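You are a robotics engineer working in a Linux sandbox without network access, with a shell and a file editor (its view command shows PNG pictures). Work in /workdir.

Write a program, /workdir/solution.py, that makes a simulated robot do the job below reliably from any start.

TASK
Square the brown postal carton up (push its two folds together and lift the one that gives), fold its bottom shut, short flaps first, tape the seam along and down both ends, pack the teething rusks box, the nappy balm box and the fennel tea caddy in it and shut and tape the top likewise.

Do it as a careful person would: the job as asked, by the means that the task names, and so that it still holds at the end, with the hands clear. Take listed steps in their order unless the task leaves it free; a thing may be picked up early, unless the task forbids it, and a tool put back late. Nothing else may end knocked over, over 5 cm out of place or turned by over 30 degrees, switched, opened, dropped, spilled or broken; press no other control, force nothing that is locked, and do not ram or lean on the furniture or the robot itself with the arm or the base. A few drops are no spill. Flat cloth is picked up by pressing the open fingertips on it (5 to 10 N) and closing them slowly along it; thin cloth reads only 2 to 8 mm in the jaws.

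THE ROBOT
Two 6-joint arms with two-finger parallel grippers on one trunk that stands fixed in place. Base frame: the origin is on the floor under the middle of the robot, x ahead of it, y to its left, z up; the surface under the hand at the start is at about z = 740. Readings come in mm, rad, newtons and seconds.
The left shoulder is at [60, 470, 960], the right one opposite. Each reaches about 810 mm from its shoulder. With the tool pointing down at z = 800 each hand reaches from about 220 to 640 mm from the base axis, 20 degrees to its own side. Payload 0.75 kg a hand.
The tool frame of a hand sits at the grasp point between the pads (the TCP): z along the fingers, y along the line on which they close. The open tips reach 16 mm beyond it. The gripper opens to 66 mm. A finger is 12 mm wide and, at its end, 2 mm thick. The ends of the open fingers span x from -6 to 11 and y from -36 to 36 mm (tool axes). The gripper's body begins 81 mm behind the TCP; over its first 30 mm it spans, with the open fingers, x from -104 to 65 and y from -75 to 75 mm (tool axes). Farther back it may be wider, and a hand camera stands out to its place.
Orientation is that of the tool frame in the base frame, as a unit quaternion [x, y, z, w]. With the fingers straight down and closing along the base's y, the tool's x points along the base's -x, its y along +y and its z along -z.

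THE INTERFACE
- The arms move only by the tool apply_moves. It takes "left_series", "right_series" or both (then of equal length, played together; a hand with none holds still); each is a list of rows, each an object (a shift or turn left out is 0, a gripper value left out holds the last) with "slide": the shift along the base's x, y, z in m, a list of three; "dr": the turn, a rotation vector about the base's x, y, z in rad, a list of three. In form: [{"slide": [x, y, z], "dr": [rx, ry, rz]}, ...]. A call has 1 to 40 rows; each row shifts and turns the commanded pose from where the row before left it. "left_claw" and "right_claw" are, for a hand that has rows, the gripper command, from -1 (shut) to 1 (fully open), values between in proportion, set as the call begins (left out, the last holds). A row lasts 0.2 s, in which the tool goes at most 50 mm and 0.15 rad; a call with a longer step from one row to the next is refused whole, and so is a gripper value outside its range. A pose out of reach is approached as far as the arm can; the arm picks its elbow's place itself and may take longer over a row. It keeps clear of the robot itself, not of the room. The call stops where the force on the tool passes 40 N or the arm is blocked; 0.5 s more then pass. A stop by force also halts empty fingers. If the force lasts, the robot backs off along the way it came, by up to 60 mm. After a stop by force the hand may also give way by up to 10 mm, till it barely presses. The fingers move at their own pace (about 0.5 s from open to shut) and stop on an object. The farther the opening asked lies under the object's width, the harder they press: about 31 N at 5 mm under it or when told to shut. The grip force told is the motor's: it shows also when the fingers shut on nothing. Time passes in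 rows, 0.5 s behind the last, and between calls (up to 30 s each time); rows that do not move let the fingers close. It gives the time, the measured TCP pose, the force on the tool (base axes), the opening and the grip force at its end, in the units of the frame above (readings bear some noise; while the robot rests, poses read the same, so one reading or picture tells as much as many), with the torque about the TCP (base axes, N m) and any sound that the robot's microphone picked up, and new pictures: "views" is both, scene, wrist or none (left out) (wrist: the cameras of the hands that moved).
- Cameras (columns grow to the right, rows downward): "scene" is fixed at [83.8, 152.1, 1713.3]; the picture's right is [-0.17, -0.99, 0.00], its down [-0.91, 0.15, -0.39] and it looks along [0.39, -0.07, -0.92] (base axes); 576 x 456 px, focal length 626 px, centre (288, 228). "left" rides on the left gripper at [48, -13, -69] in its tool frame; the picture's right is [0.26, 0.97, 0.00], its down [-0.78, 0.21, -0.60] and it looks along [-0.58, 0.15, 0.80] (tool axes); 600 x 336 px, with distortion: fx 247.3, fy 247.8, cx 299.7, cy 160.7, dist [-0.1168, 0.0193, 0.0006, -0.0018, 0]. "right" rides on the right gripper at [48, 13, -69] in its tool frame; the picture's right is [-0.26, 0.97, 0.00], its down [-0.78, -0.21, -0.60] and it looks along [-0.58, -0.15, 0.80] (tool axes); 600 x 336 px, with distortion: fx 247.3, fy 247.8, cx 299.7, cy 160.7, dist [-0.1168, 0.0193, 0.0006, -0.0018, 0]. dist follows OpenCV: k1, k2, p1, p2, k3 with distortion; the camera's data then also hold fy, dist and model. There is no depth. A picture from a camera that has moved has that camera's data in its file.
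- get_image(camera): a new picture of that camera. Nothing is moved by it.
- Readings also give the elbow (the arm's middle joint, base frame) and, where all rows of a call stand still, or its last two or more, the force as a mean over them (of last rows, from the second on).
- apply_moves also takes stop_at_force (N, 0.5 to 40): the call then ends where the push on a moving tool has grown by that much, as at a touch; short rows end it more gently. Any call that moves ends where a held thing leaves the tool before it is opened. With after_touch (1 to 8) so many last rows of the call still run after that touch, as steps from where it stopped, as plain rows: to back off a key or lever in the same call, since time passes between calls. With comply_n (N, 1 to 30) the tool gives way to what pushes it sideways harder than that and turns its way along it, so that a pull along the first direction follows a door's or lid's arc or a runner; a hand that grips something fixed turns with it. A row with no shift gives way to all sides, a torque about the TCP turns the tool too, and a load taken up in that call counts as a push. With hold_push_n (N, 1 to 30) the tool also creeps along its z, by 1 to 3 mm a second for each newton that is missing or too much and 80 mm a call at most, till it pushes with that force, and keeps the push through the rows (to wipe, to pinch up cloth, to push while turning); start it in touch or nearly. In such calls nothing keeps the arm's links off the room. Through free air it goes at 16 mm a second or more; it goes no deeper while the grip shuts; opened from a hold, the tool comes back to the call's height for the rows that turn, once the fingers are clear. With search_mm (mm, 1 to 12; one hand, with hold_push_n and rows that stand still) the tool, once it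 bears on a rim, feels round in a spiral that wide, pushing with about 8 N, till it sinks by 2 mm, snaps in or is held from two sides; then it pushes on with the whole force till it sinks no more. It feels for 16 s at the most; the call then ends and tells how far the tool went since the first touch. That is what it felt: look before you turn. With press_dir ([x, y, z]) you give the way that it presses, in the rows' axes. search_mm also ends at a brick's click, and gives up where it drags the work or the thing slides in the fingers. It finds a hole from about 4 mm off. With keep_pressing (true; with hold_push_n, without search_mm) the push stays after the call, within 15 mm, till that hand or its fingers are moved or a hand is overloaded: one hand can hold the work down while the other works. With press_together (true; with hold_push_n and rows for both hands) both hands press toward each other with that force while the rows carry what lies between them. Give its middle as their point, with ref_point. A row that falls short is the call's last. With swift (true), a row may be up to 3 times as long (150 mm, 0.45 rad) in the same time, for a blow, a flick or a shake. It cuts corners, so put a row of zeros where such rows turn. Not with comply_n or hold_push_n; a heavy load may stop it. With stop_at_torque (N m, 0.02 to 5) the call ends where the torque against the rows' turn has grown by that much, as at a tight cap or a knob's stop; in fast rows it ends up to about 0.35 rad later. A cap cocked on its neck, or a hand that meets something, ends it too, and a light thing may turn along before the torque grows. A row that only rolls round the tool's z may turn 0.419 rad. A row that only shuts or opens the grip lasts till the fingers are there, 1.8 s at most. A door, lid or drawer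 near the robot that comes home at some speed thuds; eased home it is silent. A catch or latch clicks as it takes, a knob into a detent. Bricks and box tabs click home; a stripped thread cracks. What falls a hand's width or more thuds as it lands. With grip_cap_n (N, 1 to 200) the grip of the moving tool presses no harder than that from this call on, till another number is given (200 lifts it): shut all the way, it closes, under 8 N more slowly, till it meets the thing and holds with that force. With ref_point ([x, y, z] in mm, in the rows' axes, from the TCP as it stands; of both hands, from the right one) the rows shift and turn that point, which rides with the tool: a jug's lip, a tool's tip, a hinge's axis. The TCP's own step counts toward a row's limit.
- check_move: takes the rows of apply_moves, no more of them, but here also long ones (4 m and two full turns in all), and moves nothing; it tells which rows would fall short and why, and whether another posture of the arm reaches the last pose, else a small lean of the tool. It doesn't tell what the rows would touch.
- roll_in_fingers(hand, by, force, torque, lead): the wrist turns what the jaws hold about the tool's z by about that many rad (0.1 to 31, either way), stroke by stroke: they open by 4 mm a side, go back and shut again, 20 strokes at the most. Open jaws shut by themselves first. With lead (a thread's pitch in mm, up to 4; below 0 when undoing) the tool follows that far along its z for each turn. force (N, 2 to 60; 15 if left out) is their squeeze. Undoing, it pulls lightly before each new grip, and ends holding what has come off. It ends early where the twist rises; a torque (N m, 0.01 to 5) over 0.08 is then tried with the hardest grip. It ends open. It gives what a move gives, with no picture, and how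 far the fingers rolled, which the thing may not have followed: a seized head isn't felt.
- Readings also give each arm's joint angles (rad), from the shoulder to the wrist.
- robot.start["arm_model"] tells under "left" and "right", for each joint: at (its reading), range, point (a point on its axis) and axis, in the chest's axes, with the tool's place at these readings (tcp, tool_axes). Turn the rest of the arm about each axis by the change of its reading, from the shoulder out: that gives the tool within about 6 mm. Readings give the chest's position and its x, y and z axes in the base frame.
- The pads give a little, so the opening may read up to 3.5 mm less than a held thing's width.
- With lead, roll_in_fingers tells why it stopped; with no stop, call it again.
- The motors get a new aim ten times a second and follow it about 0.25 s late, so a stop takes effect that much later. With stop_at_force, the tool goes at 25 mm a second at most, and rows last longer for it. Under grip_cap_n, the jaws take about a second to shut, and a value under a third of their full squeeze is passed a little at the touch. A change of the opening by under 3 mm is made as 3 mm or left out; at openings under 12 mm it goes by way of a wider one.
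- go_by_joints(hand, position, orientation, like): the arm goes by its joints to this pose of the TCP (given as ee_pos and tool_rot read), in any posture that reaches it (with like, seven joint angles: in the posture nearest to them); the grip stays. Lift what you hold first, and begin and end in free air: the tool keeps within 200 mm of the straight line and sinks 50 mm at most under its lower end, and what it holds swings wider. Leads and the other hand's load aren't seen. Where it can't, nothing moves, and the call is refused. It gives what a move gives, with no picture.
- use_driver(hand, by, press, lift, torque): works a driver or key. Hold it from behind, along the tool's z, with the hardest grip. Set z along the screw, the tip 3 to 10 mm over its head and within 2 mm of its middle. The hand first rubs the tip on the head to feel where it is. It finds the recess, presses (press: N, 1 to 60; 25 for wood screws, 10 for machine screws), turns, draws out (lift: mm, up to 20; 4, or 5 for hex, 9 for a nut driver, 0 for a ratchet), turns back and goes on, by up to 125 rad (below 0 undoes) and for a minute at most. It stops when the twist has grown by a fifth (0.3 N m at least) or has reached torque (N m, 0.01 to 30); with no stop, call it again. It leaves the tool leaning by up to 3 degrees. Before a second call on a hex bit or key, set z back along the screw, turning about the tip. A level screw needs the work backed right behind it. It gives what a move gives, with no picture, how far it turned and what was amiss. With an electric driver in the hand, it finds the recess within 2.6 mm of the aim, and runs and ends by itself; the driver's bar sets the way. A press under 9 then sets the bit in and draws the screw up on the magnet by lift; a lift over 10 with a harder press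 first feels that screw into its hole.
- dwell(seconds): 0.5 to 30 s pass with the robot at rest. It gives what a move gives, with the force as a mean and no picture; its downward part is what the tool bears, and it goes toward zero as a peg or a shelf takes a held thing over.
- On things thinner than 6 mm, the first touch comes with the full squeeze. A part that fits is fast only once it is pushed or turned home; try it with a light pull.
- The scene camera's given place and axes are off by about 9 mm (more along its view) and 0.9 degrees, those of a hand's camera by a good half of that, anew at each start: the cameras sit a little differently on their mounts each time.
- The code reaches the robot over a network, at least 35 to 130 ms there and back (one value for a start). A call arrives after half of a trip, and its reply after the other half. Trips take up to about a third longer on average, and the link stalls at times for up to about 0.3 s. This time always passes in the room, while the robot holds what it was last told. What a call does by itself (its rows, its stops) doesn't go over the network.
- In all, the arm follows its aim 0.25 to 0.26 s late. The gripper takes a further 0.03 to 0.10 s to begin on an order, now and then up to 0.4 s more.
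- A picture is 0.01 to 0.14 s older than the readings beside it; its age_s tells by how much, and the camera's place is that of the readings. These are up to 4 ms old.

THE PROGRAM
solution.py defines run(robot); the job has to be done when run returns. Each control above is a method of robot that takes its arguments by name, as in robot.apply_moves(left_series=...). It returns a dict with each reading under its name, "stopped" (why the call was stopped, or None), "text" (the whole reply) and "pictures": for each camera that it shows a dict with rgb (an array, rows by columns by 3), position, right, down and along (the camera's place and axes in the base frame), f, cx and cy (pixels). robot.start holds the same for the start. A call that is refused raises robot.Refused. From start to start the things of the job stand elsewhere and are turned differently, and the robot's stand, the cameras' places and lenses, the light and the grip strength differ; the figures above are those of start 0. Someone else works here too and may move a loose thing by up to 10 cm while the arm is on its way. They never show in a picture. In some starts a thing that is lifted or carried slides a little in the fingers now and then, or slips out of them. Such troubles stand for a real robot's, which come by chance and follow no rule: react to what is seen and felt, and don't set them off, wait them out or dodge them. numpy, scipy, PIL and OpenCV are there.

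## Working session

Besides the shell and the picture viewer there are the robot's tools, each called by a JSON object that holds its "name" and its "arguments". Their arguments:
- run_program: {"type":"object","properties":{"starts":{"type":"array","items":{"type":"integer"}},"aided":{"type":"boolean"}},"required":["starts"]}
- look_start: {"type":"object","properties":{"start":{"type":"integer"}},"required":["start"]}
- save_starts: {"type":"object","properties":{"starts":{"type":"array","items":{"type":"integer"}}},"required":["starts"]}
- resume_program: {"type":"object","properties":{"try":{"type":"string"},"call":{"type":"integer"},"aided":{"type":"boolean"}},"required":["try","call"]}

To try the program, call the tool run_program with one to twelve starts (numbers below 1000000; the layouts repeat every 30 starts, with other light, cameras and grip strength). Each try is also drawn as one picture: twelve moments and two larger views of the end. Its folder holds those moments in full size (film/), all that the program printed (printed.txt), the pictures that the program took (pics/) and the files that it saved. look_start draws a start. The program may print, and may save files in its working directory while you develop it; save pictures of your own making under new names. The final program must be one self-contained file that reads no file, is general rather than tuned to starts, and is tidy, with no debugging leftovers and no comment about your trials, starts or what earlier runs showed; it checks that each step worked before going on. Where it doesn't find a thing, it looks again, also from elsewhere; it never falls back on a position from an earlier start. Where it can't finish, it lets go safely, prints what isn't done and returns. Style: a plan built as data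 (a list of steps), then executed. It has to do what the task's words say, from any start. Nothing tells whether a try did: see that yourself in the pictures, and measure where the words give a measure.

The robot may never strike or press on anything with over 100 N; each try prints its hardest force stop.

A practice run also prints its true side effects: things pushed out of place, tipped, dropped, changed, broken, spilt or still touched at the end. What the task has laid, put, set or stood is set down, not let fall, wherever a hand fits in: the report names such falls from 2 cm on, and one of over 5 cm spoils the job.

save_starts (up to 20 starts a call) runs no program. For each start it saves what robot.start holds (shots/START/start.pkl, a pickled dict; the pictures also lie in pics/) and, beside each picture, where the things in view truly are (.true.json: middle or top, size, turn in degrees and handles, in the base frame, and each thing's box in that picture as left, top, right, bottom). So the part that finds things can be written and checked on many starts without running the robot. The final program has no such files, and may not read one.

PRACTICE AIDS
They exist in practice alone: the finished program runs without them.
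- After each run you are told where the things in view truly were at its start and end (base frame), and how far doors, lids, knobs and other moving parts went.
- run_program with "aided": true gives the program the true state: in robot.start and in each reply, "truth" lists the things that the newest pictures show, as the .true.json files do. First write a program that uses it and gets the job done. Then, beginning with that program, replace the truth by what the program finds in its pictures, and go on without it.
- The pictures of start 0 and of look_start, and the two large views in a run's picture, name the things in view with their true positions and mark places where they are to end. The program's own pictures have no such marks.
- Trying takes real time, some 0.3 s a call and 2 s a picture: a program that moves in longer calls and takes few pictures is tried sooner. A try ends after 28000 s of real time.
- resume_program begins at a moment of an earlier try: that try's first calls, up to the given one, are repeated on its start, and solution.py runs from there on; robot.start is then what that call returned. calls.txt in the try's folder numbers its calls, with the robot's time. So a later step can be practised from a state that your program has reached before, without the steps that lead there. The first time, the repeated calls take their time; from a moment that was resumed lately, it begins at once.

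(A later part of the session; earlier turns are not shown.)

```bash
cd /workdir && cat dev/ov.py; cat dev/G; cat dev/ed.py; ls dev
```

```text
# ================================================================ DEV OVERLAY
import pickle, os, time, traceback
np.set_printoptions(precision=1, suppress=True, linewidth=200)
def log(*a):
    with open('log.txt', 'a') as f: f.write(' '.join(' '.join(str(x) for x in a).split()).replace('[ ', '[') + '\n')
def I(v): return np.round(v).astype(int)
class Rec:
    def __init__(s, robot):
        s.r = robot; s.start = s.last = robot.start; s.Refused = robot.Refused; s.n = CFG.get('call', 0); s.T = {}; s.pics = {}
    def __getattr__(s, name):
        def call(**kw):
            r = getattr(s.r, name)(**kw); s.n += 1
            if name == 'get_image':
                s.pics.update(r['pictures']); s.T.update({t['name'].replace('brown postal carton', 'c'): t for t in r.get('truth', [])})
            else:
                s.last = r; s.T = {}; s.pics = {}
                if r['stopped']: log(s.n, 'STOP', r['stopped'][:90])
                if r.get('heard') and 'rip' not in r['heard']: log(s.n, 'HEARD', r['heard'])
            return r
        return call
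def true_carton(T, like):
    P, Q, D, E = [], [], [], []; th = np.nan; fl = np.full(8, np.nan)
    for k, sg in (('c left wall', 0), ('c right wall', 0), ('c back wall', 1)):
        if k in T: th = 180 - T[k]['now'] if sg else T[k]['now']
    if np.isnan(th): th = 2 if like.opening < 6 else 88
    d = vec(cosd(th), 0, sind(th)); mid = dict(front=-86.75 * d, back=86.75 * d, left=-121.75 * X, right=121.75 * X); ax = dict(front=-X, back=X, left=d, right=-d)
    if th < 12 and 'c' in T: return Carton('lying', *T['c']['centre'][:2], T['c']['yaw'], th)
    for k, t in T.items():
        w = k.split()
        if k == 'c': P.append(mid['front']); Q.append(t['centre'])
        elif w[0] == 'c' and w[-1] == 'wall': P.append(mid[w[1]]); Q.append(t['centre'])
        elif w[0] == 'c' and w[-1] == 'flap':
            e = 1 if w[2] == 'top' else -1; fl[list(mid).index(w[1]) + 2 + 2 * e] = t['now']
            P.append(mid[w[1]] + e * Y * (47 if w[1] in ('left', 'right') else 50.5)); Q.append(t['pivot']); D.append(-e * ax[w[1]] * 60); E.append(vec(*t['axis']) * 60)
    if len(P) < 2 or not D: return None
    P, Q = np.array(P), np.array(Q); R = Rotation.align_vectors(np.r_[Q - Q.mean(0), E], np.r_[P - P.mean(0), D])[0].as_matrix(); G = Q.mean(0) - R @ P.mean(0)
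    k = np.argmax(np.abs(R[2]))
    if k == 2:
        if 'c' in T: return Carton('lying', *T['c']['centre'][:2], T['c']['yaw'], th)
        return Carton('lying', *(G - 86.75 * R @ d)[:2], heading(R[:, 0]), th)
    if k == 0: st = 'on end'; up = R[:, 1]; n = R[:, 0] * np.sign(R[2, 0]); yaw = heading(-up)
    else:
        st = 'upright' if R[2, 1] > 0 else 'inverted'; up = R[:, 1] * np.sign(R[2, 1]); n = R[:, 0] * np.sign(R[:, 0] @ rot(Z, like.yaw)[:, 0]); yaw = heading(n)
    f = fl[4:] if up @ R[:, 1] > 0 else fl[:4]
    return Carton(st, G[0], G[1], yaw, th if up @ R[:, 1] > 0 else 180 - th, *(f[:2] if np.cross(n, up) @ R[:, 2] > 0 else f[1::-1]), *(f[2:] if n @ R[:, 0] > 0 else f[:1:-1]))
def true_thing(T, thing):
    if isinstance(thing, list): thing = thing[0]
    t = [t for k, t in T.items() if thing.name in k]
    if not t: return None
    t = t[0]; yaw = thing.yaw + (wrap(t['yaw'] - thing.yaw, thing.period) if thing.period else 0)
    if thing.name == 'tape gun':
        tilt = t.get('tilt', 0); d = vec(*t['handles'][0]) - t['centre']
        thing = GUN_RESTS[0 if tilt < 40 else 1 if tilt > 140 else 2]
    return thing._replace(x=t['centre'][0], y=t['centre'][1], yaw=yaw)
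def true_gun(T, pose):
    g = T.get('red tape gun'); Rk = pose.axes @ GUN_GRIP.axes.T
    if not g: return None
    c = vec(*g['centre']); d = vec(*g['handles'][0]) - c; z = unit(Rk[:, 2] * vec(1, 1, 0) + 1e-6 * X) * sind(g['tilt']) + Z * cosd(g['tilt'])
    return Pose(c, Rotation.align_vectors([d, z * 60], [vec(-93.7, -17.5, 0), Z * 60])[0].as_matrix())
THINGS = {t.name: t for t in (RUSKS, BALM, CADDY, GUN)}
def plain(v):
    if isinstance(v, Thing): return ('Thing', v.name, *v[2:])
    if isinstance(v, (Carton, Pose, Load)): return (type(v).__name__, *v)
    if isinstance(v, (list, tuple)): return [plain(u) for u in v]
    if isinstance(v, dict): return {k: plain(u) for k, u in v.items()}
    return v
def fancy(v):
    if isinstance(v, tuple): return Thing(*THINGS[v[1]][:2 - len(v)], *v[2:]) if v[0] == 'Thing' else globals()[v[0]](*v[1:])
    if isinstance(v, list): return [fancy(u) for u in v]
    if isinstance(v, dict): return {k: fancy(u) for k, u in v.items()}
    return v
def eye_state(e): return plain({k: v for k, v in e.__dict__.items() if k not in ('robot', 'arms', 'finger_views')})
def dump(e, kind, args, state):
    r = e.robot
    if not CFG.get('dump', 1): return
    pics = {c: {**p, 'rgb': cv2.imencode('.png', p['rgb'])[1]} for c, p in r.pics.items()}
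    with open('cases.pkl', 'ab') as f: pickle.dump(dict(kind=kind, n=r.n, step=CFG.get('now'), args=plain(args), eyes=state, pics=pics, T=r.T, readings={k: v for k, v in r.last.items() if k not in ('pictures', 'text', 'truth', 'arm_model')}), f)
def fmt(c): return '%s %s' % (c.stance, I(np.nan_to_num(vec(*c[1:]), nan=999))) if c else 'None'
_carton, _thing, _held = Eyes.carton, Eyes.thing, getattr(Eyes, 'held_gun', None)
def e_carton(e, expected, cameras):
    st = eye_state(e); t0 = time.process_time(); err = None
    try: c = _carton(e, expected, cameras)
    except Trouble as x: c, err = None, x
    t = true_carton(e.robot.T, c or expected[0]); dump(e, 'carton', (expected, list(cameras)), st)
    log(e.robot.n, 'carton', len(cameras) + 1, fmt(t or c), *(('err', np.nan_to_num(vec(*c[1:4]) - vec(*t[1:4])), I(np.nan_to_num(vec(*c[4:]) - vec(*t[4:])))) if c and t else ('' if c else 'UNSEEN',)), '%.1fs' % (time.process_time() - t0))
    if 'c' in CFG['truth'] and t: return Carton(t.stance, *np.where(np.isnan(t[1:]), expected[0][1:], t[1:]))
    if err: raise err
    return c
def e_thing(e, camera, thing, reach, *a, **kw):
    st = eye_state(e); c = _thing(e, camera, thing, reach, *a, **kw); t = true_thing(e.robot.T, thing); dump(e, 'thing', (camera, thing, reach), st)
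    g = e.robot.T.get('red tape gun') if len(thing) > 1 else None
    log(e.robot.n, thing[0].name[:8], I((t or c)[-3:]) if t or c else '', *(('err', vec(*c[-3:]) - vec(*t[-3:])) if c and t else ('' if c else 'UNSEEN',)), *(('roll', t and t.roll, c and c.roll, g and (g.get('tilt'), g['centre'][2], g['handles'][0][2])) if len(thing) > 1 else ()))
    return t if 't' in CFG['truth'] else c
def e_held(e, *args, carried=False):
    args = args + (carried,) if len(args) < 3 else args
    st = eye_state(e)
    try: r = _held(e, *args)
    finally: dump(e, 'held', args, st)
    t = true_gun(e.robot.T, e.arms.right.pose); CFG['gun'] = (r[0], t)
    return (t, *r[1:]) if 'g' in CFG['truth'] and t else r
Eyes.carton, Eyes.thing, Eyes.held_gun = e_carton, e_thing, e_held
_col = Eyes.colour_at
def e_col(e, camera, colour, *groups):
    st = eye_state(e); r = _col(e, camera, colour, *groups); dump(e, 'colour', (camera, colour, groups), st)
    if len(r) == 1 and colour == 'orange': pass
    elif len(r) == 1: log(e.robot.n, 'COLOUR', colour, 'median %.2f' % np.nanmedian(r[0]), (r[0] < .7).sum(), 'of', np.isfinite(r[0]).sum())
    else: log(e.robot.n, 'COLOUR tape', I(np.nan_to_num(100 * (np.minimum(r[1], r[2]) - np.fmin(r[0], r[3])), nan=999)))
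    return r
Eyes.colour_at = e_col
_span = Squaring.span
def s_span(s):
    v = _span(s); log(s.arms.robot.n, 'span %.1f' % v); return v
Squaring.span = s_span
_tgo = Taping.go
def t_go(s, *W, **kw):
    r = _tgo(s, *W, **kw); c, t = CFG['gun']; R = s.arms.robot; site = s.site(); loc = lambda g: site.axes.T @ (g.position + g.axes @ ROLLER - site.position); w = W[-1]
    tc = true_carton(R.T, s.job.carton); pit = lambda g: np.degrees(np.arctan2(-g.axes[2, 0], g.axes[:, 0] @ site.axes[:, 0])); est = loc(c)
    if tc and t: site = moved(tc.site(), 5.25 * Z)
    log(R.n, 'T', I(w[:3]), w[3] if len(w) > 3 else '', '>', *((I(loc(t)), 'p%.0f' % pit(t), 'e', I(est - loc(t))) if t else (I(est), 'p%.0f' % pit(c))), 'M%.1f' % R.last['right_ft_torque'][1], 'w%.0f' % s.arms.right.opening, 'D%d' % np.linalg.norm(forward('right', s.arms.right.joints).wrist - shoulder('right')), R.last.get('heard') or '')
    return r
Taping.go = t_go
LIM = vec([-3.05, 3.05], [-1.81, 1.22], [0.035, 3.1], [-3.05, 3.05], [-1.83, 2.19], [-3.05, 3.05])
_aims = Hand.aims
def h_aims(h, poses):
    q = h.joints
    for p in [h.goal] + poses:
        q1 = inverse(h.name, p, q)
        if (q1 < LIM[:, 0]).any() or (q1 > LIM[:, 1]).any() or np.abs(q1 - q).max() > .6 or q1[2] < .3: log('!! joints', h.name, I(p.position), I(np.degrees(q)), I(np.degrees(q1))); break
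        q = q1
    return _aims(h, poses)
Hand.aims = h_aims
_go = Arms.go
def a_go(a, *args, **kw):
    if CFG.get('boom') and a.robot.n >= CFG['boom']: CFG['boom'] = None; CFG['boomed'] = 8; raise Trouble('injected')
    _go(a, *args, **kw)
    if CFG.get('snap') and (CFG.get('boomed', 0) > 0 or 1 < CFG['snap'] <= a.robot.n):
        CFG['boomed'] = CFG.get('boomed', 0) - 1; a.robot.get_image(camera='scene'); log(a.robot.n, 'snap', fmt(true_carton(a.robot.T, Carton('lying', 0, 0, 0))), I(a.left.tip), I(a.right.tip))
    with open('moves.txt', 'a') as f:
        for n, h in a.hands.items():
            if n in kw: f.write(' '.join(('%d %s %s e%s %.1f F%s w%.1f' % (a.robot.n, n[0], I(h.tip), h.pose.position - h.goal.position, np.degrees(np.linalg.norm(to_rotvec(h.pose.axes @ h.goal.axes.T))), I(h.force), h.opening)).split()).replace('[ ', '[') + '\n')
Arms.go = a_go
_job = Job.__init__
def j_init(job, robot):
    if 'state' not in CFG: return _job(job, robot)
    S = pickle.loads(CFG['state'])
    if 'left_ee_pos' not in robot.start: robot.start = robot.last = {**robot.start, **S['readings']}
    _job(job, robot)
    job.__dict__.update(fancy(S['job'])); job.eyes.__dict__.update(fancy(S['eyes']))
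    for n, h in job.arms.hands.items(): h.__dict__.update(fancy(S[n]))
Job.__init__ = j_init
def logged(i, step):
    def action(job, *a):
        job.attempt = max(job.attempt, CFG.get('attempt', 0)); r = job.arms.robot; CFG['now'] = step.action.__name__
        S = dict(job=plain({k: v for k, v in job.__dict__.items() if k not in ('arms', 'eyes', 'put_back', 'carried', 'mishaps')}), eyes=eye_state(job.eyes), readings={k: v for k, v in r.last.items() if k not in ('pictures', 'text', 'truth', 'arm_model')}, **{n: plain(h.__dict__) for n, h in job.arms.hands.items()})
        with open('steps.pkl', 'ab') as f: pickle.dump((r.n, i, pickle.dumps(S)), f)
        log('=====', i, step.action.__name__, 'call', r.n, 't%d' % r.last['time_s'])
        if i > CFG.get('until', 99): raise SystemError('until')
        F = CFG.setdefault('faults', next((k[1] for k in CFG.get('fault', []) if np.linalg.norm(np.r_[r.start['left_ee_pos'], r.start['right_ee_pos']] - k[0]) < 3), CFG.get('everywhere', {})))
        CFG['boom'] = r.n + F.pop(i) if i in F else None
        try: return step.action(job, *a)
        except Trouble as x:
            log('TROUBLE', x); CFG['boom'] = None
            if CFG.get('halt'): raise SystemError('halt')
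            raise
    return step._replace(action=action)
def drop_test(job):
    arms = job.arms; rng = np.random.default_rng(CFG['seed']); CFG['seed'] += 1
    take_gun(job); pose = arms.right.goal; g = within(pose, inverted(GUN_GRIP))
    arms.go(speed=20, right=Pose(pose.position + rng.uniform(-20, 40) * Z, rot(g.axes[:, 2], -rng.uniform(0, 14)) @ pose.axes))
    if CFG.get('beside'):
        tp = Taping(job); arms.go(tp.site(), 20, right=tp.pose(rng.uniform(90, 160), rng.uniform(-165, -150), rng.uniform(25, 45), aside=rng.uniform(-175, -135)))
    arms.right.load, job.carried = Load(), None
    arms.grip(right=rng.choice([27, 30, 40, 66])); arms.wait(2); log('DROPPED')
    arms.fly(right=moved(arms.right.goal, 80 * Z))
def slip_test(job):
    arms = job.arms; rng = np.random.default_rng(CFG['seed']); CFG['seed'] += 1
    a, m = rng.uniform(0, 90), rng.uniform(8, 30)
    slip = vec(0, rng.uniform(-3, 18), 0, m * sind(a), 0, -min(m * cosd(a), 20)); log('SLIP', slip)
    grip = Pose(GUN_GRIP.position - slip[3:], rot(Y, -slip[1]) @ GUN_GRIP.axes)
    gun = close_in(job, 'right', GUN, GUN_GRIP, 53, least=.38); arms.go(gun.site(), 8, right=grip)
    job.gun_place, job.gun_slip, job.gun_astray = job.gun_place or gun, np.zeros(6), True
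    arms.grip(right=0); job.carried = Carried("right", lambda: lay_gun_down(job))
    slip += np.sign(slip) * SLIP_NOISE
    arms.go(speed=12, turn=0.06, right=raising(gun, slip)[1:]); arms.right.load = gun_load(GUN_WEIGHT)
    try: log('APPROACH', Taping(job).approach(), job.gun_slip)
    except Trouble as x: log('LOST', x)
    if CFG['slips'] < 0: job.gun_slip = slip
    lay_gun_down(job); tidy_gun(job)
if CFG.get('slips'):
    CFG['slips'] = int(CFG['slips']); PLAN[CFG['first']:] = [Step('slip', slip_test)] * abs(CFG['slips']); ATTEMPTS = 2
if CFG.get('drops'):
    PLAN[CFG['first']:] = [Step('drop', drop_test), Step('tidy', tidy_gun)] * CFG['drops']; ATTEMPTS = 2
PLAN[:] = [logged(i, s) if i >= CFG.get('first', 0) else s._replace(action=lambda *a: None, place=None) for i, s in enumerate(PLAN)]
_check = check
def check(condition, complaint):
    j = CFG.get('job')
    if j:
        with open('checks.txt', 'a') as f: f.write('%s|%s|%d|%s\n' % (CFG.get('now'), complaint, bool(condition), ' '.join('%.1f' % v for v in [np.linalg.norm(h.miss()) for h in j.arms.hands.values()] + [h.opening for h in j.arms.hands.values()] + list(j.carton[4:]))))
    _check(condition, complaint)
_job2 = Job.__init__
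def j_init2(job, robot): _job2(job, robot); CFG['job'] = job
Job.__init__ = j_init2
_run = run
def run(robot):
    try: _run(Rec(robot)); log('===== END')
    except Exception as x: log('FAILED', repr(x), [(f.name, f.lineno) for f in traceback.extract_tb(x.__traceback__)[-4:]])
#!/bin/bash
grep -E "DROP|roll|TROUB|STOP|FAIL|UNSEEN|!!|HEARD|^> " runs/$1*/log.txt -h | sed 's/tape gun //' | cut -c1-120 | awk '!(/^!!/ && k++>3)' | awk '/UNSEEN/{u++; next} {if(u) printf("(%d unseen) ",u); u=0; print}'
def edit(p, *pairs):
    p='/workdir/dev/f/'+p if '/' not in p else p; s=open(p).read()
    for a,b in zip(pairs[::2],pairs[1::2]):
        if isinstance(a,tuple):
            i=s.index(a[0]); j=s.index(a[1],i) if a[1] else len(s); s=s[:i]+b+s[j:]
        else:
            assert s.count(a)==1,(p,a,s.count(a)); s=s.replace(a,b)
    open(p,'w').write(s)
B
FILES
G
L
LS
R
RP
S
TP
aud.py
aud2.py
aud_a.pkl
aud_b.pkl
aud_c.pkl
build.sh
cfg.py
dry.py
e1.py
e2.py
e3.py
e4.py
e5.py
e6.py
e7.py
ed.py
f
f_079
f_083
f_085
f_090
f_095
f_096
f_103
f_108
f_123
f_131
far.py
fg.py
fitj.py
fitk.py
fl.py
fo.py
fo_old.py
ft.py
gaps.py
geo.py
gun.py
hs.py
hs2.py
ld.py
lib0.py
lib1.py
m.py
moved.py
near.py
near2.py
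o.py
ov.py
ov_079.py
peek_example.py
pk.py
plot.py
rp.py
see.py
sheet.py
slips.py
sol_dev_108.py
solution_085.py
solution_final_133.py
sq.py
sq_old.py
st.py
t1.py
t10.py
t2.py
t3.py
t4.py
t5.py
t6.py
t7.py
t8.py
t9.py
t_cal.py
t_fing.py
t_goods.py
t_gun.py
t_held.py
tail.py
tail2.py
tc.py
tp.py
vt.py
```

```bash
cd /workdir/runs/133_start57 && python3 - <<'E'
from PIL import Image, ImageDraw
R=[518,522,526,530,534,538,542,546,550,554]
W=Image.new('RGB',(5*400,2*224+2*330))
for i,n in enumerate(R):
    im=Image.open(f'pics/{n}_right.png').resize((400,224)); ImageDraw.Draw(im).text((3,3),str(n),fill='yellow')
    s=Image.open(f'pics/{n+1}_scene.png').crop((100,40,420,304)).resize((400,330))
    x,y=(i%5)*400,(i//5)*554
    W.paste(im,(x,y)); W.paste(s,(x,y+224))
W.save('/workdir/v57.png')
E
```

```text
(no output)
```

View /workdir/v57.png

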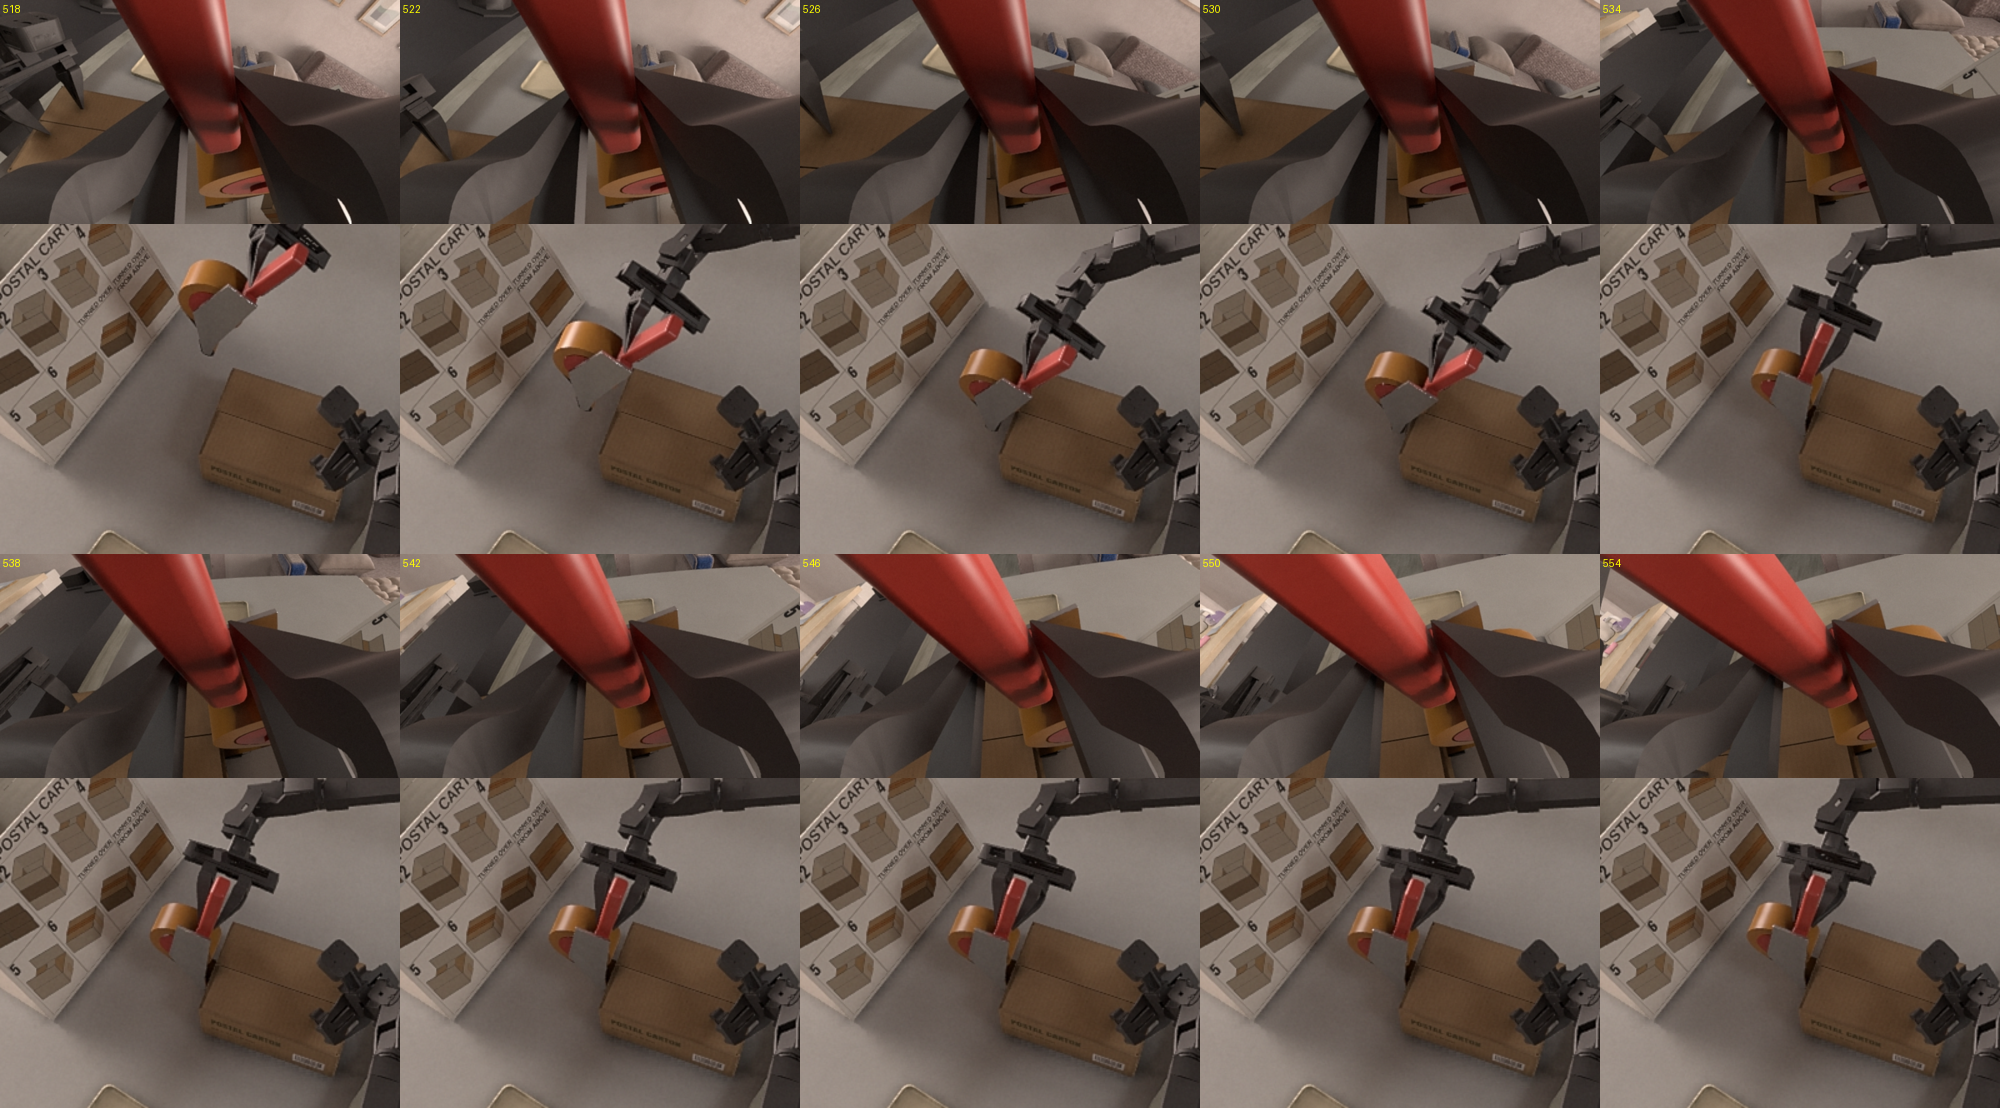

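```bash
cd /workdir && cat > dev/ends.py <<'E'
import sys,glob
from PIL import Image, ImageDraw
D=sorted(glob.glob('/workdir/runs/%s_start*'%sys.argv[1]),key=lambda d:int(d.split('start')[-1]))
D=[d for d in D if d.split('start')[-1] not in sys.argv[2:]]
W=Image.new('RGB',(5*380,((len(D)+4)//5)*520))
for i,d in enumerate(D):
    P=sorted(glob.glob(d+'/pics/*.png'),key=lambda p:int(p.split('/')[-1].split('_')[0]))
    r=[p for p in P if 'right' in p.split('/')[-1]][-1]
    s=Image.open(sorted(glob.glob(d+'/film/*.png'))[-1]); s=s.resize((380,300))
    ImageDraw.Draw(s).text((3,3),d.split('/')[-1],fill='yellow')
    x,y=(i%5)*380,(i//5)*520
    W.paste(s,(x,y)); W.paste(Image.open(r).resize((380,213)),(x,y+300))
W.save('/workdir/ends.png')
E
python3 dev/ends.py 133 57; ls runs/133_start20/pics | sort -n | tail -8
```

```text
615_right.json
615_right.png
616_scene.json
616_scene.png
617_scene.json
617_scene.png
621_right.json
621_right.png
```

View /workdir/ends.png

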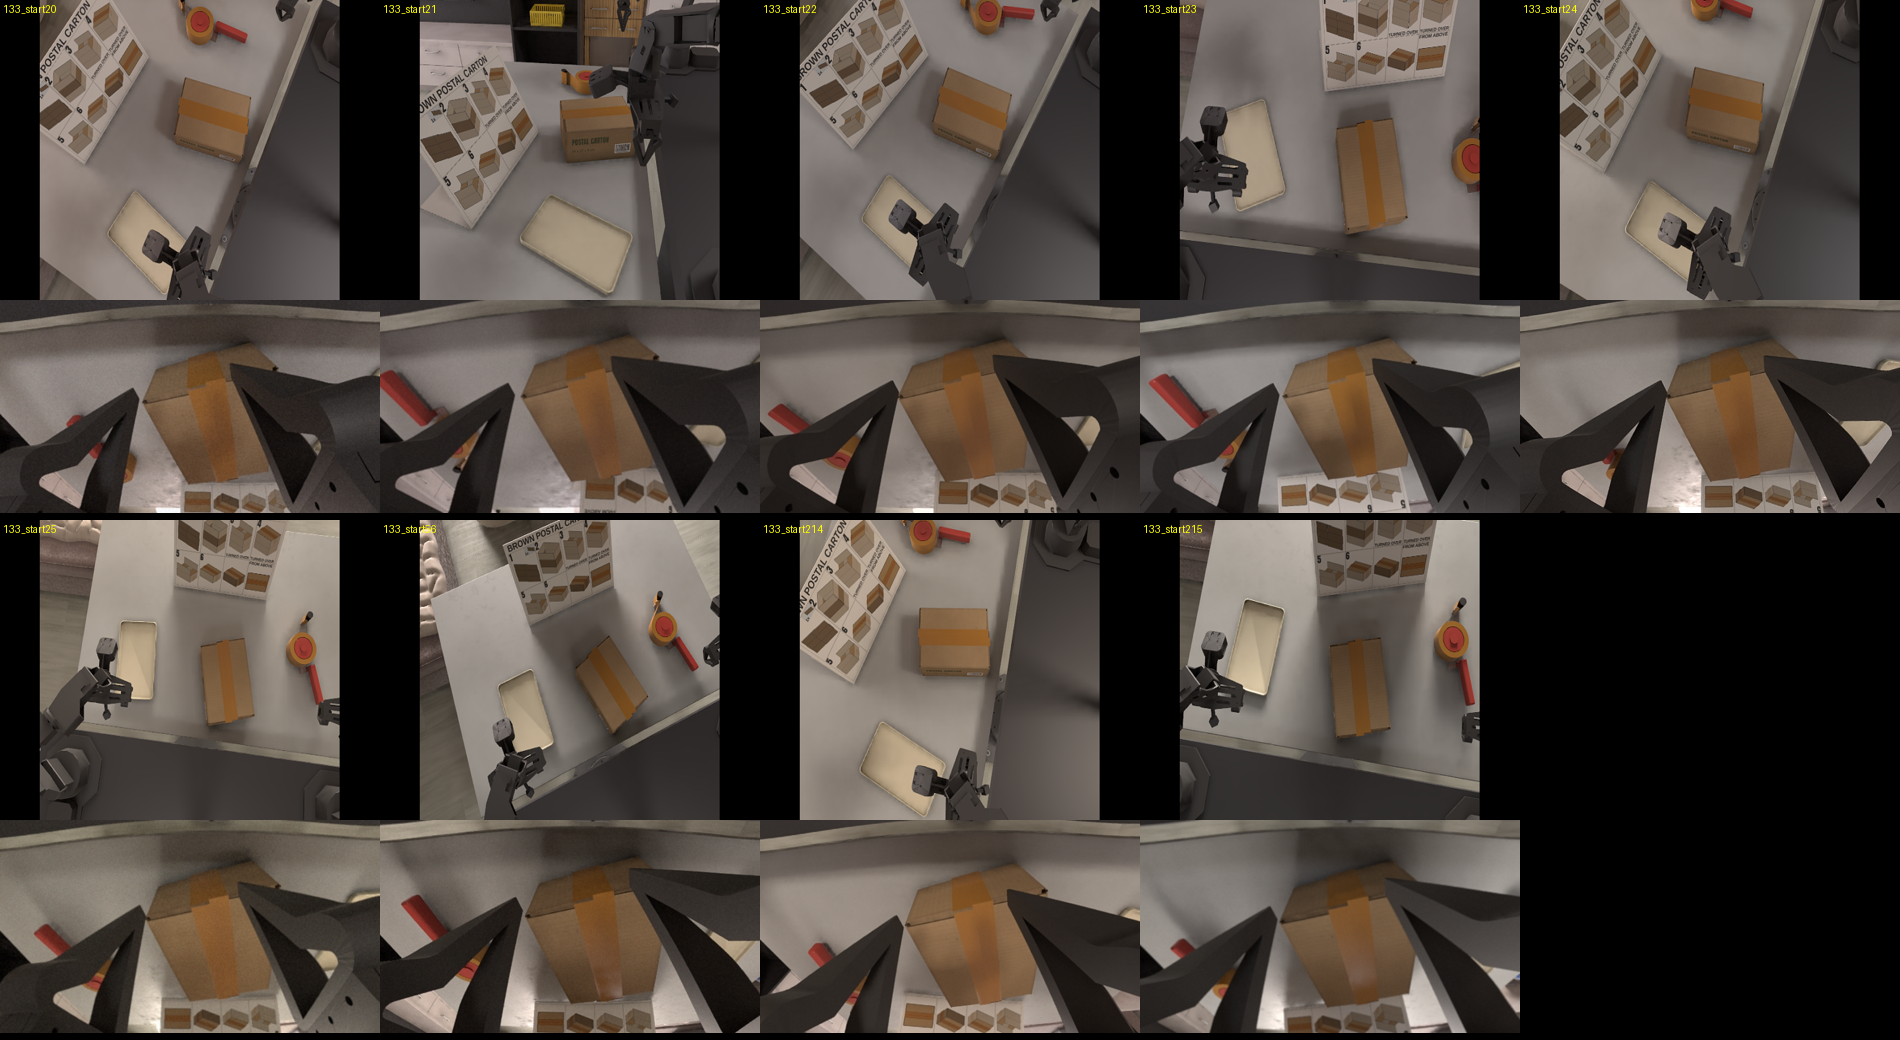

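```bash
cd /workdir && for d in runs/132_start193 runs/132_start206 runs/132_start210; do echo $d; grep -A16 "tape_seam" $d/log.txt | grep " T " | cut -c1-130; done; ls runs | tail -70 | tr '\n' ' '
```

```text
runs/132_start193
168 T [160 50 56] (0, 0) > [164 -117 53] p56 e [0 0 2] M0.2 w22 D510
172 T [160 40 56] > [156 1 39] p57 e [1 -1 2] M0.2 w22 D517
176 T [158 -44 58] > [156 1 -47] p58 e [1 -1 3] M0.1 w22 D493
180 T [150 -46 58] > [150 -3 -48] p59 e [1 -1 4] M0.2 w22 D485
184 T [135 -46 77] (-3, 0) > [134 2 -50] p77 e [0 -2 2] M-0.7 w22 D549 rip
188 T [135 -28 77] (-5.5, 0) > [133 2 -33] p77 e [1 0 3] M-0.7 w24 D558 rip
192 T [135 -6 75] (-5.5, 0) > [134 1 -11] p75 e [1 -1 2] M-0.7 w24 D557 rip
196 T [132 20 66] > [136 2 13] p66 e [-3 -1 3] M0.3 w22 D521
200 T [108 20 66] > [115 0 14] p65 e [-2 0 2] M0.1 w22 D501
204 T [102 11 66] (-1.5, -8) > [102 1 10] p64 e [1 -1 2] M-0.6 w23 D494 rip
208 T [78 11 66] (-1.5, -8) > [83 -2 10] p64 e [-1 -2 2] M-0.5 w23 D473 rip
215 T [48 11 66] (-1.5, -8) > [54 -6 10] p63 e [2 -1 3] M-0.5 w23 D447 rip
473 T [160 50 56] (0, 0) > [161 -106 49] p57 e [-1 -4 1] M0.2 w22 D487
477 T [160 40 56] > [161 7 40] p56 e [-1 -3 2] M0.2 w22 D499
481 T [158 -44 58] > [157 3 -47] p59 e [2 -1 1] M0.1 w22 D487
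485 T [150 -46 58] > [152 -1 -46] p58 e [0 -2 1] M0.2 w22 D478
489 T [135 -46 77] (-3, 0) > [135 -1 -47] p77 e [0 -1 0] M-0.7 w22 D538
493 T [135 -46 78] (-4, 0) > [135 0 -47] p77 e [0 -2 0] M-0.7 w23 D545 rip
497 T [135 -28 78] (-5.5, 0) > [134 4 -31] p77 e [1 -4 2] M-0.8 w24 D553 rip
501 T [135 -6 76] (-5.5, 0) > [134 6 -8] p75 e [1 -4 2] M-0.5 w24 D548 rip
505 T [132 20 66] > [137 6 17] p66 e [-2 -5 4] M0.3 w22 D503
509 T [108 20 66] > [114 5 19] p66 e [0 -4 2] M0.2 w22 D482
513 T [102 11 66] (-1.5, -8) > [104 5 10] p63 e [-1 -3 2] M-0.7 w23 D475 rip
517 T [78 11 66] (-1.5, -8) > [83 -1 10] p64 e [1 -2 1] M-0.5 w23 D450 rip
runs/132_start206
164 T [160 50 56] (0, 0) > [163 -114 53] p56 e [-1 4 1] M0.2 w22 D509
168 T [160 40 56] > [162 -2 41] p55 e [-4 5 0] M0.2 w22 D516
172 T [158 -44 58] > [161 -9 -47] p58 e [1 5 0] M0.2 w22 D492
176 T [150 -46 58] > [146 -4 -44] p58 e [-3 4 -2] M0.1 w22 D483
180 T [135 -46 77] (-3, 0) > [135 -6 -46] p78 e [-2 3 1] M-0.7 w22 D549 rip
184 T [135 -28 77] (-5.5, 0) > [136 -3 -29] p77 e [-2 3 -1] M-0.9 w23 D558 rip
188 T [135 -6 75] (-5.5, 0) > [136 -2 -7] p75 e [-1 1 -1] M-0.8 w23 D557 rip
192 T [132 20 66] > [136 -1 19] p66 e [-1 4 0] M0.2 w22 D521
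196 T [108 20 66] > [115 -2 21] p65 e [-2 4 -1] M0.2 w22 D505
200 T [102 11 66] (-1.5, -8) > [103 -6 10] p65 e [-3 4 -1] M-0.7 w22 D498 rip
204 T [78 11 66] (-1.5, -8) > [77 -7 10] p66 e [-2 3 0] M-0.5 w22 D478 rip
211 T [48 11 66] (-1.5, -8) > [48 -7 10] p66 e [0 4 -1] M-0.6 w22 D452 rip
469 T [160 50 56] (0, 0) > [166 -114 52] p56 e [-2 1 2] M0.3 w22 D498
473 T [160 40 56] > [161 0 38] p56 e [-1 1 2] M0.2 w22 D503
477 T [158 -44 58] > [158 -3 -48] p58 e [-2 1 1] M0.1 w22 D492
481 T [150 -46 58] > [153 -1 -45] p57 e [-2 1 1] M0.2 w22 D488
485 T [135 -46 77] (-3, 0) > [135 0 -48] p77 e [-1 -2 2] M-0.7 w22 D549 rip
489 T [135 -28 77] (-5.5, 0) > [135 6 -32] p76 e [-2 -3 -3] M-0.9 w24 D553 rip
493 T [135 -6 75] (-5.5, 0) > [133 7 -9] p74 e [1 -1 -3] M-0.5 w24 D550 rip
497 T [132 20 66] > [137 4 17] p65 e [0 -1 0] M0.2 w22 D509
501 T [108 20 66] > [111 3 18] p65 e [1 -1 0] M0.3 w22 D486
505 T [102 11 66] (-1.5, -8) > [105 0 10] p63 e [-1 0 1] M-0.7 w22 D481 rip
509 T [78 11 66] (-1.5, -8) > [80 -3 10] p64 e [1 -1 1] M-0.5 w22 D458 rip
516 T [48 11 66] (-1.5, -8) > [51 -1 10] p64 e [4 -1 2] M-0.5 w22 D430 rip, rip
runs/132_start210
165 T [160 50 56] (0, 0) > [160 -117 54] p56 e [1 -2 1] M0.2 w22 D510
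169 T [160 40 56] > [154 3 40] p57 e [5 -4 2] M0.1 w22 D522
173 T [158 -44 58] > [154 1 -47] p59 e [3 -4 1] M0.1 w22 D498
177 T [150 -46 58] > [149 1 -46] p58 e [2 -2 1] M0.2 w22 D492
181 T [135 -46 77] (-3, 0) > [134 0 -46] p78 e [0 -3 0] M-0.8 w22 D552 rip
185 T [135 -28 77] (-5.5, 0) > [135 3 -28] p77 e [1 -2 1] M-0.9 w24 D561 rip
189 T [135 -6 75] (-5.5, 0) > [136 1 -8] p74 e [0 -3 1] M-1.0 w24 D560 rip
193 T [132 20 66] > [134 7 16] p65 e [-1 -2 4] M0.2 w22 D523
197 T [108 20 66] > [112 2 19] p65 e [1 -1 4] M0.2 w22 D506
201 T [102 11 66] (-1.5, -8) > [102 2 10] p64 e [0 -2 3] M-0.8 w22 D497 rip
205 T [78 11 66] (-1.5, -8) > [79 -3 9] p65 e [1 -1 3] M-0.6 w22 D476 rip
212 T [48 11 66] (-1.5, -8) > [50 -3 10] p64 e [1 0 3] M-0.6 w22 D449 rip
483 T [160 50 56] (0, 0) > [160 -114 55] p56 e [0 0 0] M0.2 w22 D492
487 T [160 40 56] > [159 -1 40] p56 e [2 -2 0] M0.2 w22 D499
491 T [158 -44 58] > [153 3 -48] p59 e [1 -4 0] M0.1 w22 D491
495 T [150 -46 58] > [153 2 -43] p58 e [0 -2 0] M0.2 w22 D488
499 T [135 -46 77] (-3, 0) > [135 2 -45] p77 e [1 -3 -1] M-0.8 w22 D547 rip
503 T [135 -28 77] (-5.5, 0) > [135 5 -30] p77 e [1 -5 0] M-1.0 w24 D552 rip
507 T [135 -6 75] (-5.5, 0) > [134 4 -8] p74 e [-1 -1 0] M-0.7 w24 D546 rip
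511 T [132 20 66] > [138 5 18] p66 e [-2 -1 2] M0.2 w22 D507
515 T [108 20 66] > [115 4 19] p66 e [0 -2 3] M0.2 w22 D486
519 T [102 11 66] (-1.5, -8) > [101 3 10] p65 e [2 -4 2] M-0.8 w22 D479 rip
523 T [78 11 66] (-1.5, -8) > [78 -1 11] p65 e [-1 -2 1] M-0.6 w22 D454 rip
530 T [48 11 66] (-1.5, -8) > [50 -1 11] p64 e [0 -1 1] M-0.6 w22 D426 rip, rip
109_start158 110_start158 111_start158 112_start158 113_start158 114_start158 115_start158 116_start158 117_start158 118_start158 119_start158 120_start158 121_start158 122_start135 122_start158 122_start164 122_start165 122_start166 122_start167 123_start168 123_start169 123_start176 123_start177 123_start180 123_start181 123_start182 123_start183 123_start184 123_start185 123_start186 123_start187 124_start158 125_start158 126_start158 127_start158 128_start178 128_start179 128_start183 128_start184 128_start186 128_start188 128_start189 128_start190 128_start191 128_start192 129_start158 130_start186 131_start158 132_start193 132_start194 132_start195 132_start196 132_start197 132_start198 132_start199 132_start206 132_start210 132_start211 132_start212 132_start213 133_start20 133_start21 133_start214 133_start215 133_start22 133_start23 133_start24 133_start25 133_start56 133_start57 
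```

```bash
cd /workdir && dev/B && echo built
```

```text
built
```

{"name": "run_program", "arguments": {"starts": [57], "aided": true}}

```text
start 57: the program ran to its end; ended at 1729 s after 926 calls; force stops 6, the hardest at 40 N; side effects: none; picture: runs/134_start57/film.png
truly, at the start (base frame, mm): brown postal carton middle [410.0, 45.0, 742.0], turned -90.0 degrees; teething rusks box middle [520.0, 290.0, 779.0], turned -90.0 degrees; brown postal carton inside top [365.0, 45.0, 828.0], turned -90.0 degrees; nappy balm box middle [345.0, 290.0, 761.0], turned -86.0 degrees; fennel tea caddy middle [433.0, 290.0, 780.0], turned -90.0 degrees; brown postal carton front bottom flap middle [316.0, 45.0, 742.0], turned to 0.0 degrees (shut 90.0, open 0.0); brown postal carton left bottom flap middle [320.0, 80.0, 749.0], turned to 0.0 degrees (shut 90.0, open 0.0); brown postal carton left wall middle [410.0, 80.0, 749.0], turned to 2.0 degrees (shut 90.0, open 0.0); brown postal carton back bottom flap middle [316.0, -125.0, 752.0], turned to 0.0 degrees (shut 90.0, open 0.0); brown postal carton back wall middle [410.0, -125.0, 752.0], turned to 178.0 degrees (shut 90.0, open 0.0); brown postal carton front top flap middle [504.0, 45.0, 742.0], turned to 0.0 degrees (shut 90.0, open 0.0); brown postal carton left top flap middle [500.0, 80.0, 749.0], turned to 0.0 degrees (shut 90.0, open 0.0); brown postal carton back top flap middle [504.0, -125.0, 752.0], turned to 0.0 degrees (shut 90.0, open 0.0); cream goods tray middle [435.0, 290.0, 747.0], turned -90.0 degrees; red tape gun middle [435.0, -385.0, 769.0], turned 10.0 degrees
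truly, at the end (base frame, mm): brown postal carton middle [369.0, 10.0, 792.0], turned 13.0 degrees; brown postal carton back top flap middle [404.0, -116.0, 843.0], turned to 90.3 degrees (shut 90.0, open 0.0); brown postal carton left top flap middle [314.0, -90.0, 839.0], turned to 90.0 degrees (shut 90.0, open 0.0); brown postal carton back wall middle [413.0, -158.0, 792.0], turned to 92.1 degrees (shut 90.0, open 0.0); brown postal carton front top flap middle [379.0, -32.0, 843.0], turned to 90.3 degrees (shut 90.0, open 0.0); cream goods tray middle [435.0, 290.0, 747.0], turned -90.0 degrees; brown postal carton right top flap middle [469.0, -58.0, 835.0], turned to 95.5 degrees (shut 90.0, open 0.0); brown postal carton left wall middle [272.0, -101.0, 792.0], turned to 87.9 degrees (shut 90.0, open 0.0); brown postal carton right wall middle [510.0, -47.0, 792.0], turned to 87.9 degrees (shut 90.0, open 0.0); red tape gun middle [638.0, 17.0, 767.0], turned -112.0 degrees
truly, parts that move: brown postal carton front bottom flap turns from 90 (shut) to 0 (open) degrees: 0 at the start, -33.2 to 90.5 on the way, 90 at the end; brown postal carton left bottom flap turns from 90 (shut) to 0 (open) degrees: 0 at the start, 0 to 157.8 on the way, 89.8 at the end; brown postal carton left wall turns from 90 (shut) to 0 (open) degrees: 2 at the start, 2 to 131 on the way, 87.9 at the end; brown postal carton back bottom flap turns from 90 (shut) to 0 (open) degrees: 0 at the start, -32.2 to 90.4 on the way, 90.1 at the end; brown postal carton back wall turns from 90 (shut) to 0 (open) degrees: 178 at the start, 49 to 178 on the way, 92.1 at the end; brown postal carton front top flap turns from 90 (shut) to 0 (open) degrees: 0 at the start, -48.5 to 90.3 on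 the way, 90.3 at the end; brown postal carton left top flap turns from 90 (shut) to 0 (open) degrees: 0 at the start, -0.9 to 92.8 on the way, 90 at the end; brown postal carton back top flap turns from 90 (shut) to 0 (open) degrees: 0 at the start, -49.6 to 90.4 on the way, 90.3 at the end
Trying to tape the top: the tape doesn't take on the near end.
Trying to tape the top: the tape parted on the way.
After that: the tape gun isn't to be seen.
Trying to tape the top: the tape gun isn't to be seen.
After that: the tape gun isn't to be seen.
Trying to tape the top: the tape gun isn't to be seen.
After that: the tape gun isn't to be seen.
Not done: tape the top; put the tape gun back; make sure of the top's tape; take the hands away
```

```bash
cd /workdir; grep -A60 "tape_seam" runs/134_start57/log.txt | grep -E " T |===|STOP|HEARD|TROUB|!!" | cut -c1-140 | tail -75
```

```text
===== 24 tape_seam call 490 t947
507 T [160 50 56] (0, 0) > [157 -98 50] p57 e [0 -3 3] M0.2 w22 D489
511 T [160 40 56] > [161 6 37] p57 e [-1 -1 2] M0.1 w22 D494
515 T [158 -44 58] > [159 2 -49] p59 e [1 -3 3] M0.2 w22 D482
519 T [150 -46 58] > [149 5 -47] p59 e [0 -4 2] M0.2 w22 D475
523 T [135 -46 77] (-3, 0) > [135 7 -47] p77 e [-1 -3 1] M-0.4 w22 D536
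527 T [135 -46 78] (-4, 0) > [135 6 -48] p77 e [-1 -3 1] M-0.4 w24 D543
531 T [135 -46 79] (-5, 0) > [134 7 -49] p78 e [0 -4 1] M-0.6 w24 D550
535 T [135 -46 80] (-6, 0) > [133 7 -49] p79 e [1 -4 0] M-0.6 w25 D553
539 T [135 -46 81] (-7, 0) > [135 8 -50] p79 e [-1 -5 0] M-0.8 w26 D557 rip
543 T [135 -28 81] (-7.8, 0) > [134 7 -35] p79 e [1 -5 0] M-0.8 w27 D560 rip
547 T [135 -6 79] (-7.8, 0) > [135 7 -12] p76 e [0 -5 0] M-0.5 w27 D554
551 T [135 -6 79] (-9.3, 0) > [135 9 -12] p75 e [0 -6 0] M-1.0 w29 D552 rip
555 T [132 20 66] > [139 6 10] p66 e [-2 -10 -1] M0.3 w22 D494
559 T [108 20 66] > [117 9 12] p65 e [-1 -8 -2] M0.2 w22 D475
563 T [102 11 66] (-1.5, -8) > [105 9 10] p62 e [1 -8 -1] M-0.4 w24 D468 rip
567 T [78 11 66] (-1.5, -8) > [93 2 10] p60 e [-1 -7 0] M-0.5 w24 D445 rip
574 T [48 11 66] (-1.5, -8) > [61 3 10] p61 e [2 -6 1] M-0.5 w24 D418 rip
578 T [18 11 66] (-1.5, -8) > [33 3 10] p61 e [3 -5 1] M-0.5 w24 D391 rip, rip
582 T [-12 11 66] (-1.5, -8) > [5 5 10] p60 e [-1 -5 1] M-0.5 w24 D366 rip
586 T [-42 11 66] (-1.5, -8) > [-25 3 10] p60 e [1 -4 2] M-0.5 w24 D339 rip, rip
590 T [-72 11 66] (-1.5, -8) > [-56 5 10] p60 e [1 -4 3] M-0.4 w24 D314 rip
594 T [-102 11 66] (-1.5, -8) > [-83 0 10] p60 e [0 -2 4] M-0.4 w24 D290 rip, rip
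598 T [-129 11 66] (-1.5, -8) > [-113 2 10] p60 e [2 -2 5] M-0.5 w24 D270 rip
!! joints right [95 -130 974] [81 -14 161 174 47 -62] [82 -13 162 176 48 -63]
603 T [-143 8 28] > [-137 1 7] p28 e [1 1 4] M0.3 w22 D153
!! joints right [95 -130 974] [82 -13 162 176 49 -62] [82 -13 162 176 48 -63]
607 T [-142 -11 28] > [-141 3 -6] p29 e [2 0 6] M0.3 w22 D149
!! joints right [91 -133 953] [82 -10 163 176 54 -62] [84 -6 164 179 59 -65]
611 T [-142 -11 28] > [-143 2 -15] p29 e [4 1 7] M0.4 w22 D142
!! joints right [89 -137 944] [82 -6 164 176 59 -62] [85 -2 165 180 64 -65]
615 T [-135 -11 28] (6, 0) > [-136 -6 -25] p32 e [2 3 7] M0.6 w24 D141
!! joints right [93 -137 942] [80 -4 164 175 63 -67] [84 1 165 180 68 -71]
619 T [-135 -11 28] (7.5, 0) > [-136 -9 -29] p33 e [3 3 7] M0.6 w24 D142
!! joints right [93 -136 942] [79 -4 164 175 63 -69] [84 1 165 179 69 -73]
623 T [-135 -11 28] (9.0, 0) > [-137 -7 -31] p34 e [4 3 6] M0.8 w26 D146
!! joints right [92 -134 942] [79 -4 163 175 63 -70] [83 1 165 178 69 -74]
627 T [-135 -11 28] (10.5, 0) > [-136 -7 -33] p35 e [3 3 7] M0.8 w26 D147
TROUBLE the tape doesn't take on the near end
!! joints right [91 -134 942] [77 -3 163 173 63 -71] [82 1 165 176 68 -75]
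629 HEARD snap
===== 21 fold_top_long_flaps call 660 t1182
===== 22 drag_shut call 670 t1227
===== 23 hold_shut call 670 t1227
===== 24 tape_seam call 681 t1257
698 T [160 50 56] (0, 0) > [158 -98 53] p56 e [-1 -2 1] M0.2 w22 D487
702 T [160 40 56] > [161 5 37] p56 e [0 -2 2] M0.2 w22 D495
706 T [158 -44 58] > [159 2 -47] p58 e [0 -1 1] M0.1 w22 D483
710 T [150 -46 58] > [152 2 -46] p58 e [-2 -2 0] M0.2 w22 D475
714 T [135 -46 77] (-3, 0) > [135 5 -47] p77 e [-1 -2 1] M-0.5 w22 D535
718 T [135 -46 78] (-4, 0) > [135 3 -47] p78 e [-1 -1 1] M-0.6 w23 D543
722 T [135 -46 79] (-5, 0) > [134 6 -47] p78 e [-2 -6 1] M-0.6 w24 D548
726 T [135 -46 80] (-6, 0) > [134 7 -48] p79 e [0 -3 0] M-0.6 w25 D558
730 T [135 -46 81] (-7, 0) > [133 7 -50] p79 e [1 -4 0] M-0.6 w26 D558 rip
734 T [135 -28 81] (-7.8, 0) > [133 6 -36] p79 e [1 -5 0] M-0.7 w27 D559 snap, rip, snap, rip
TROUBLE the tape parted on the way
736 STOP stopped in row 8 (right hand): the force on the tool passed its limit at 40 N (the reading
736 HEARD snap
737 STOP stopped in row 5 (right hand): the force on the tool passed its limit at 40 N (the reading
739 STOP stopped in row 6 (right hand): the force on the tool passed its limit at 40 N (the reading
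740 STOP stopped in row 5 (right hand): the force on the tool passed its limit at 40 N (the reading
742 STOP stopped in row 5 (right hand): the force on the tool passed its limit at 40 N (the reading
743 STOP stopped in row 5 (right hand): the force on the tool passed its limit at 40 N (the reading
746 HEARD snap
===== 21 fold_top_long_flaps call 778 t1392
===== 22 drag_shut call 788 t1439
===== 23 hold_shut call 788 t1439
===== 24 tape_seam call 799 t1469
TROUBLE the tape gun isn't to be seen
===== 21 fold_top_long_flaps call 852 t1554
===== 22 drag_shut call 862 t1600
===== 23 hold_shut call 862 t1600
===== 24 tape_seam call 873 t1630
TROUBLE the tape gun isn't to be seen
===== END
```

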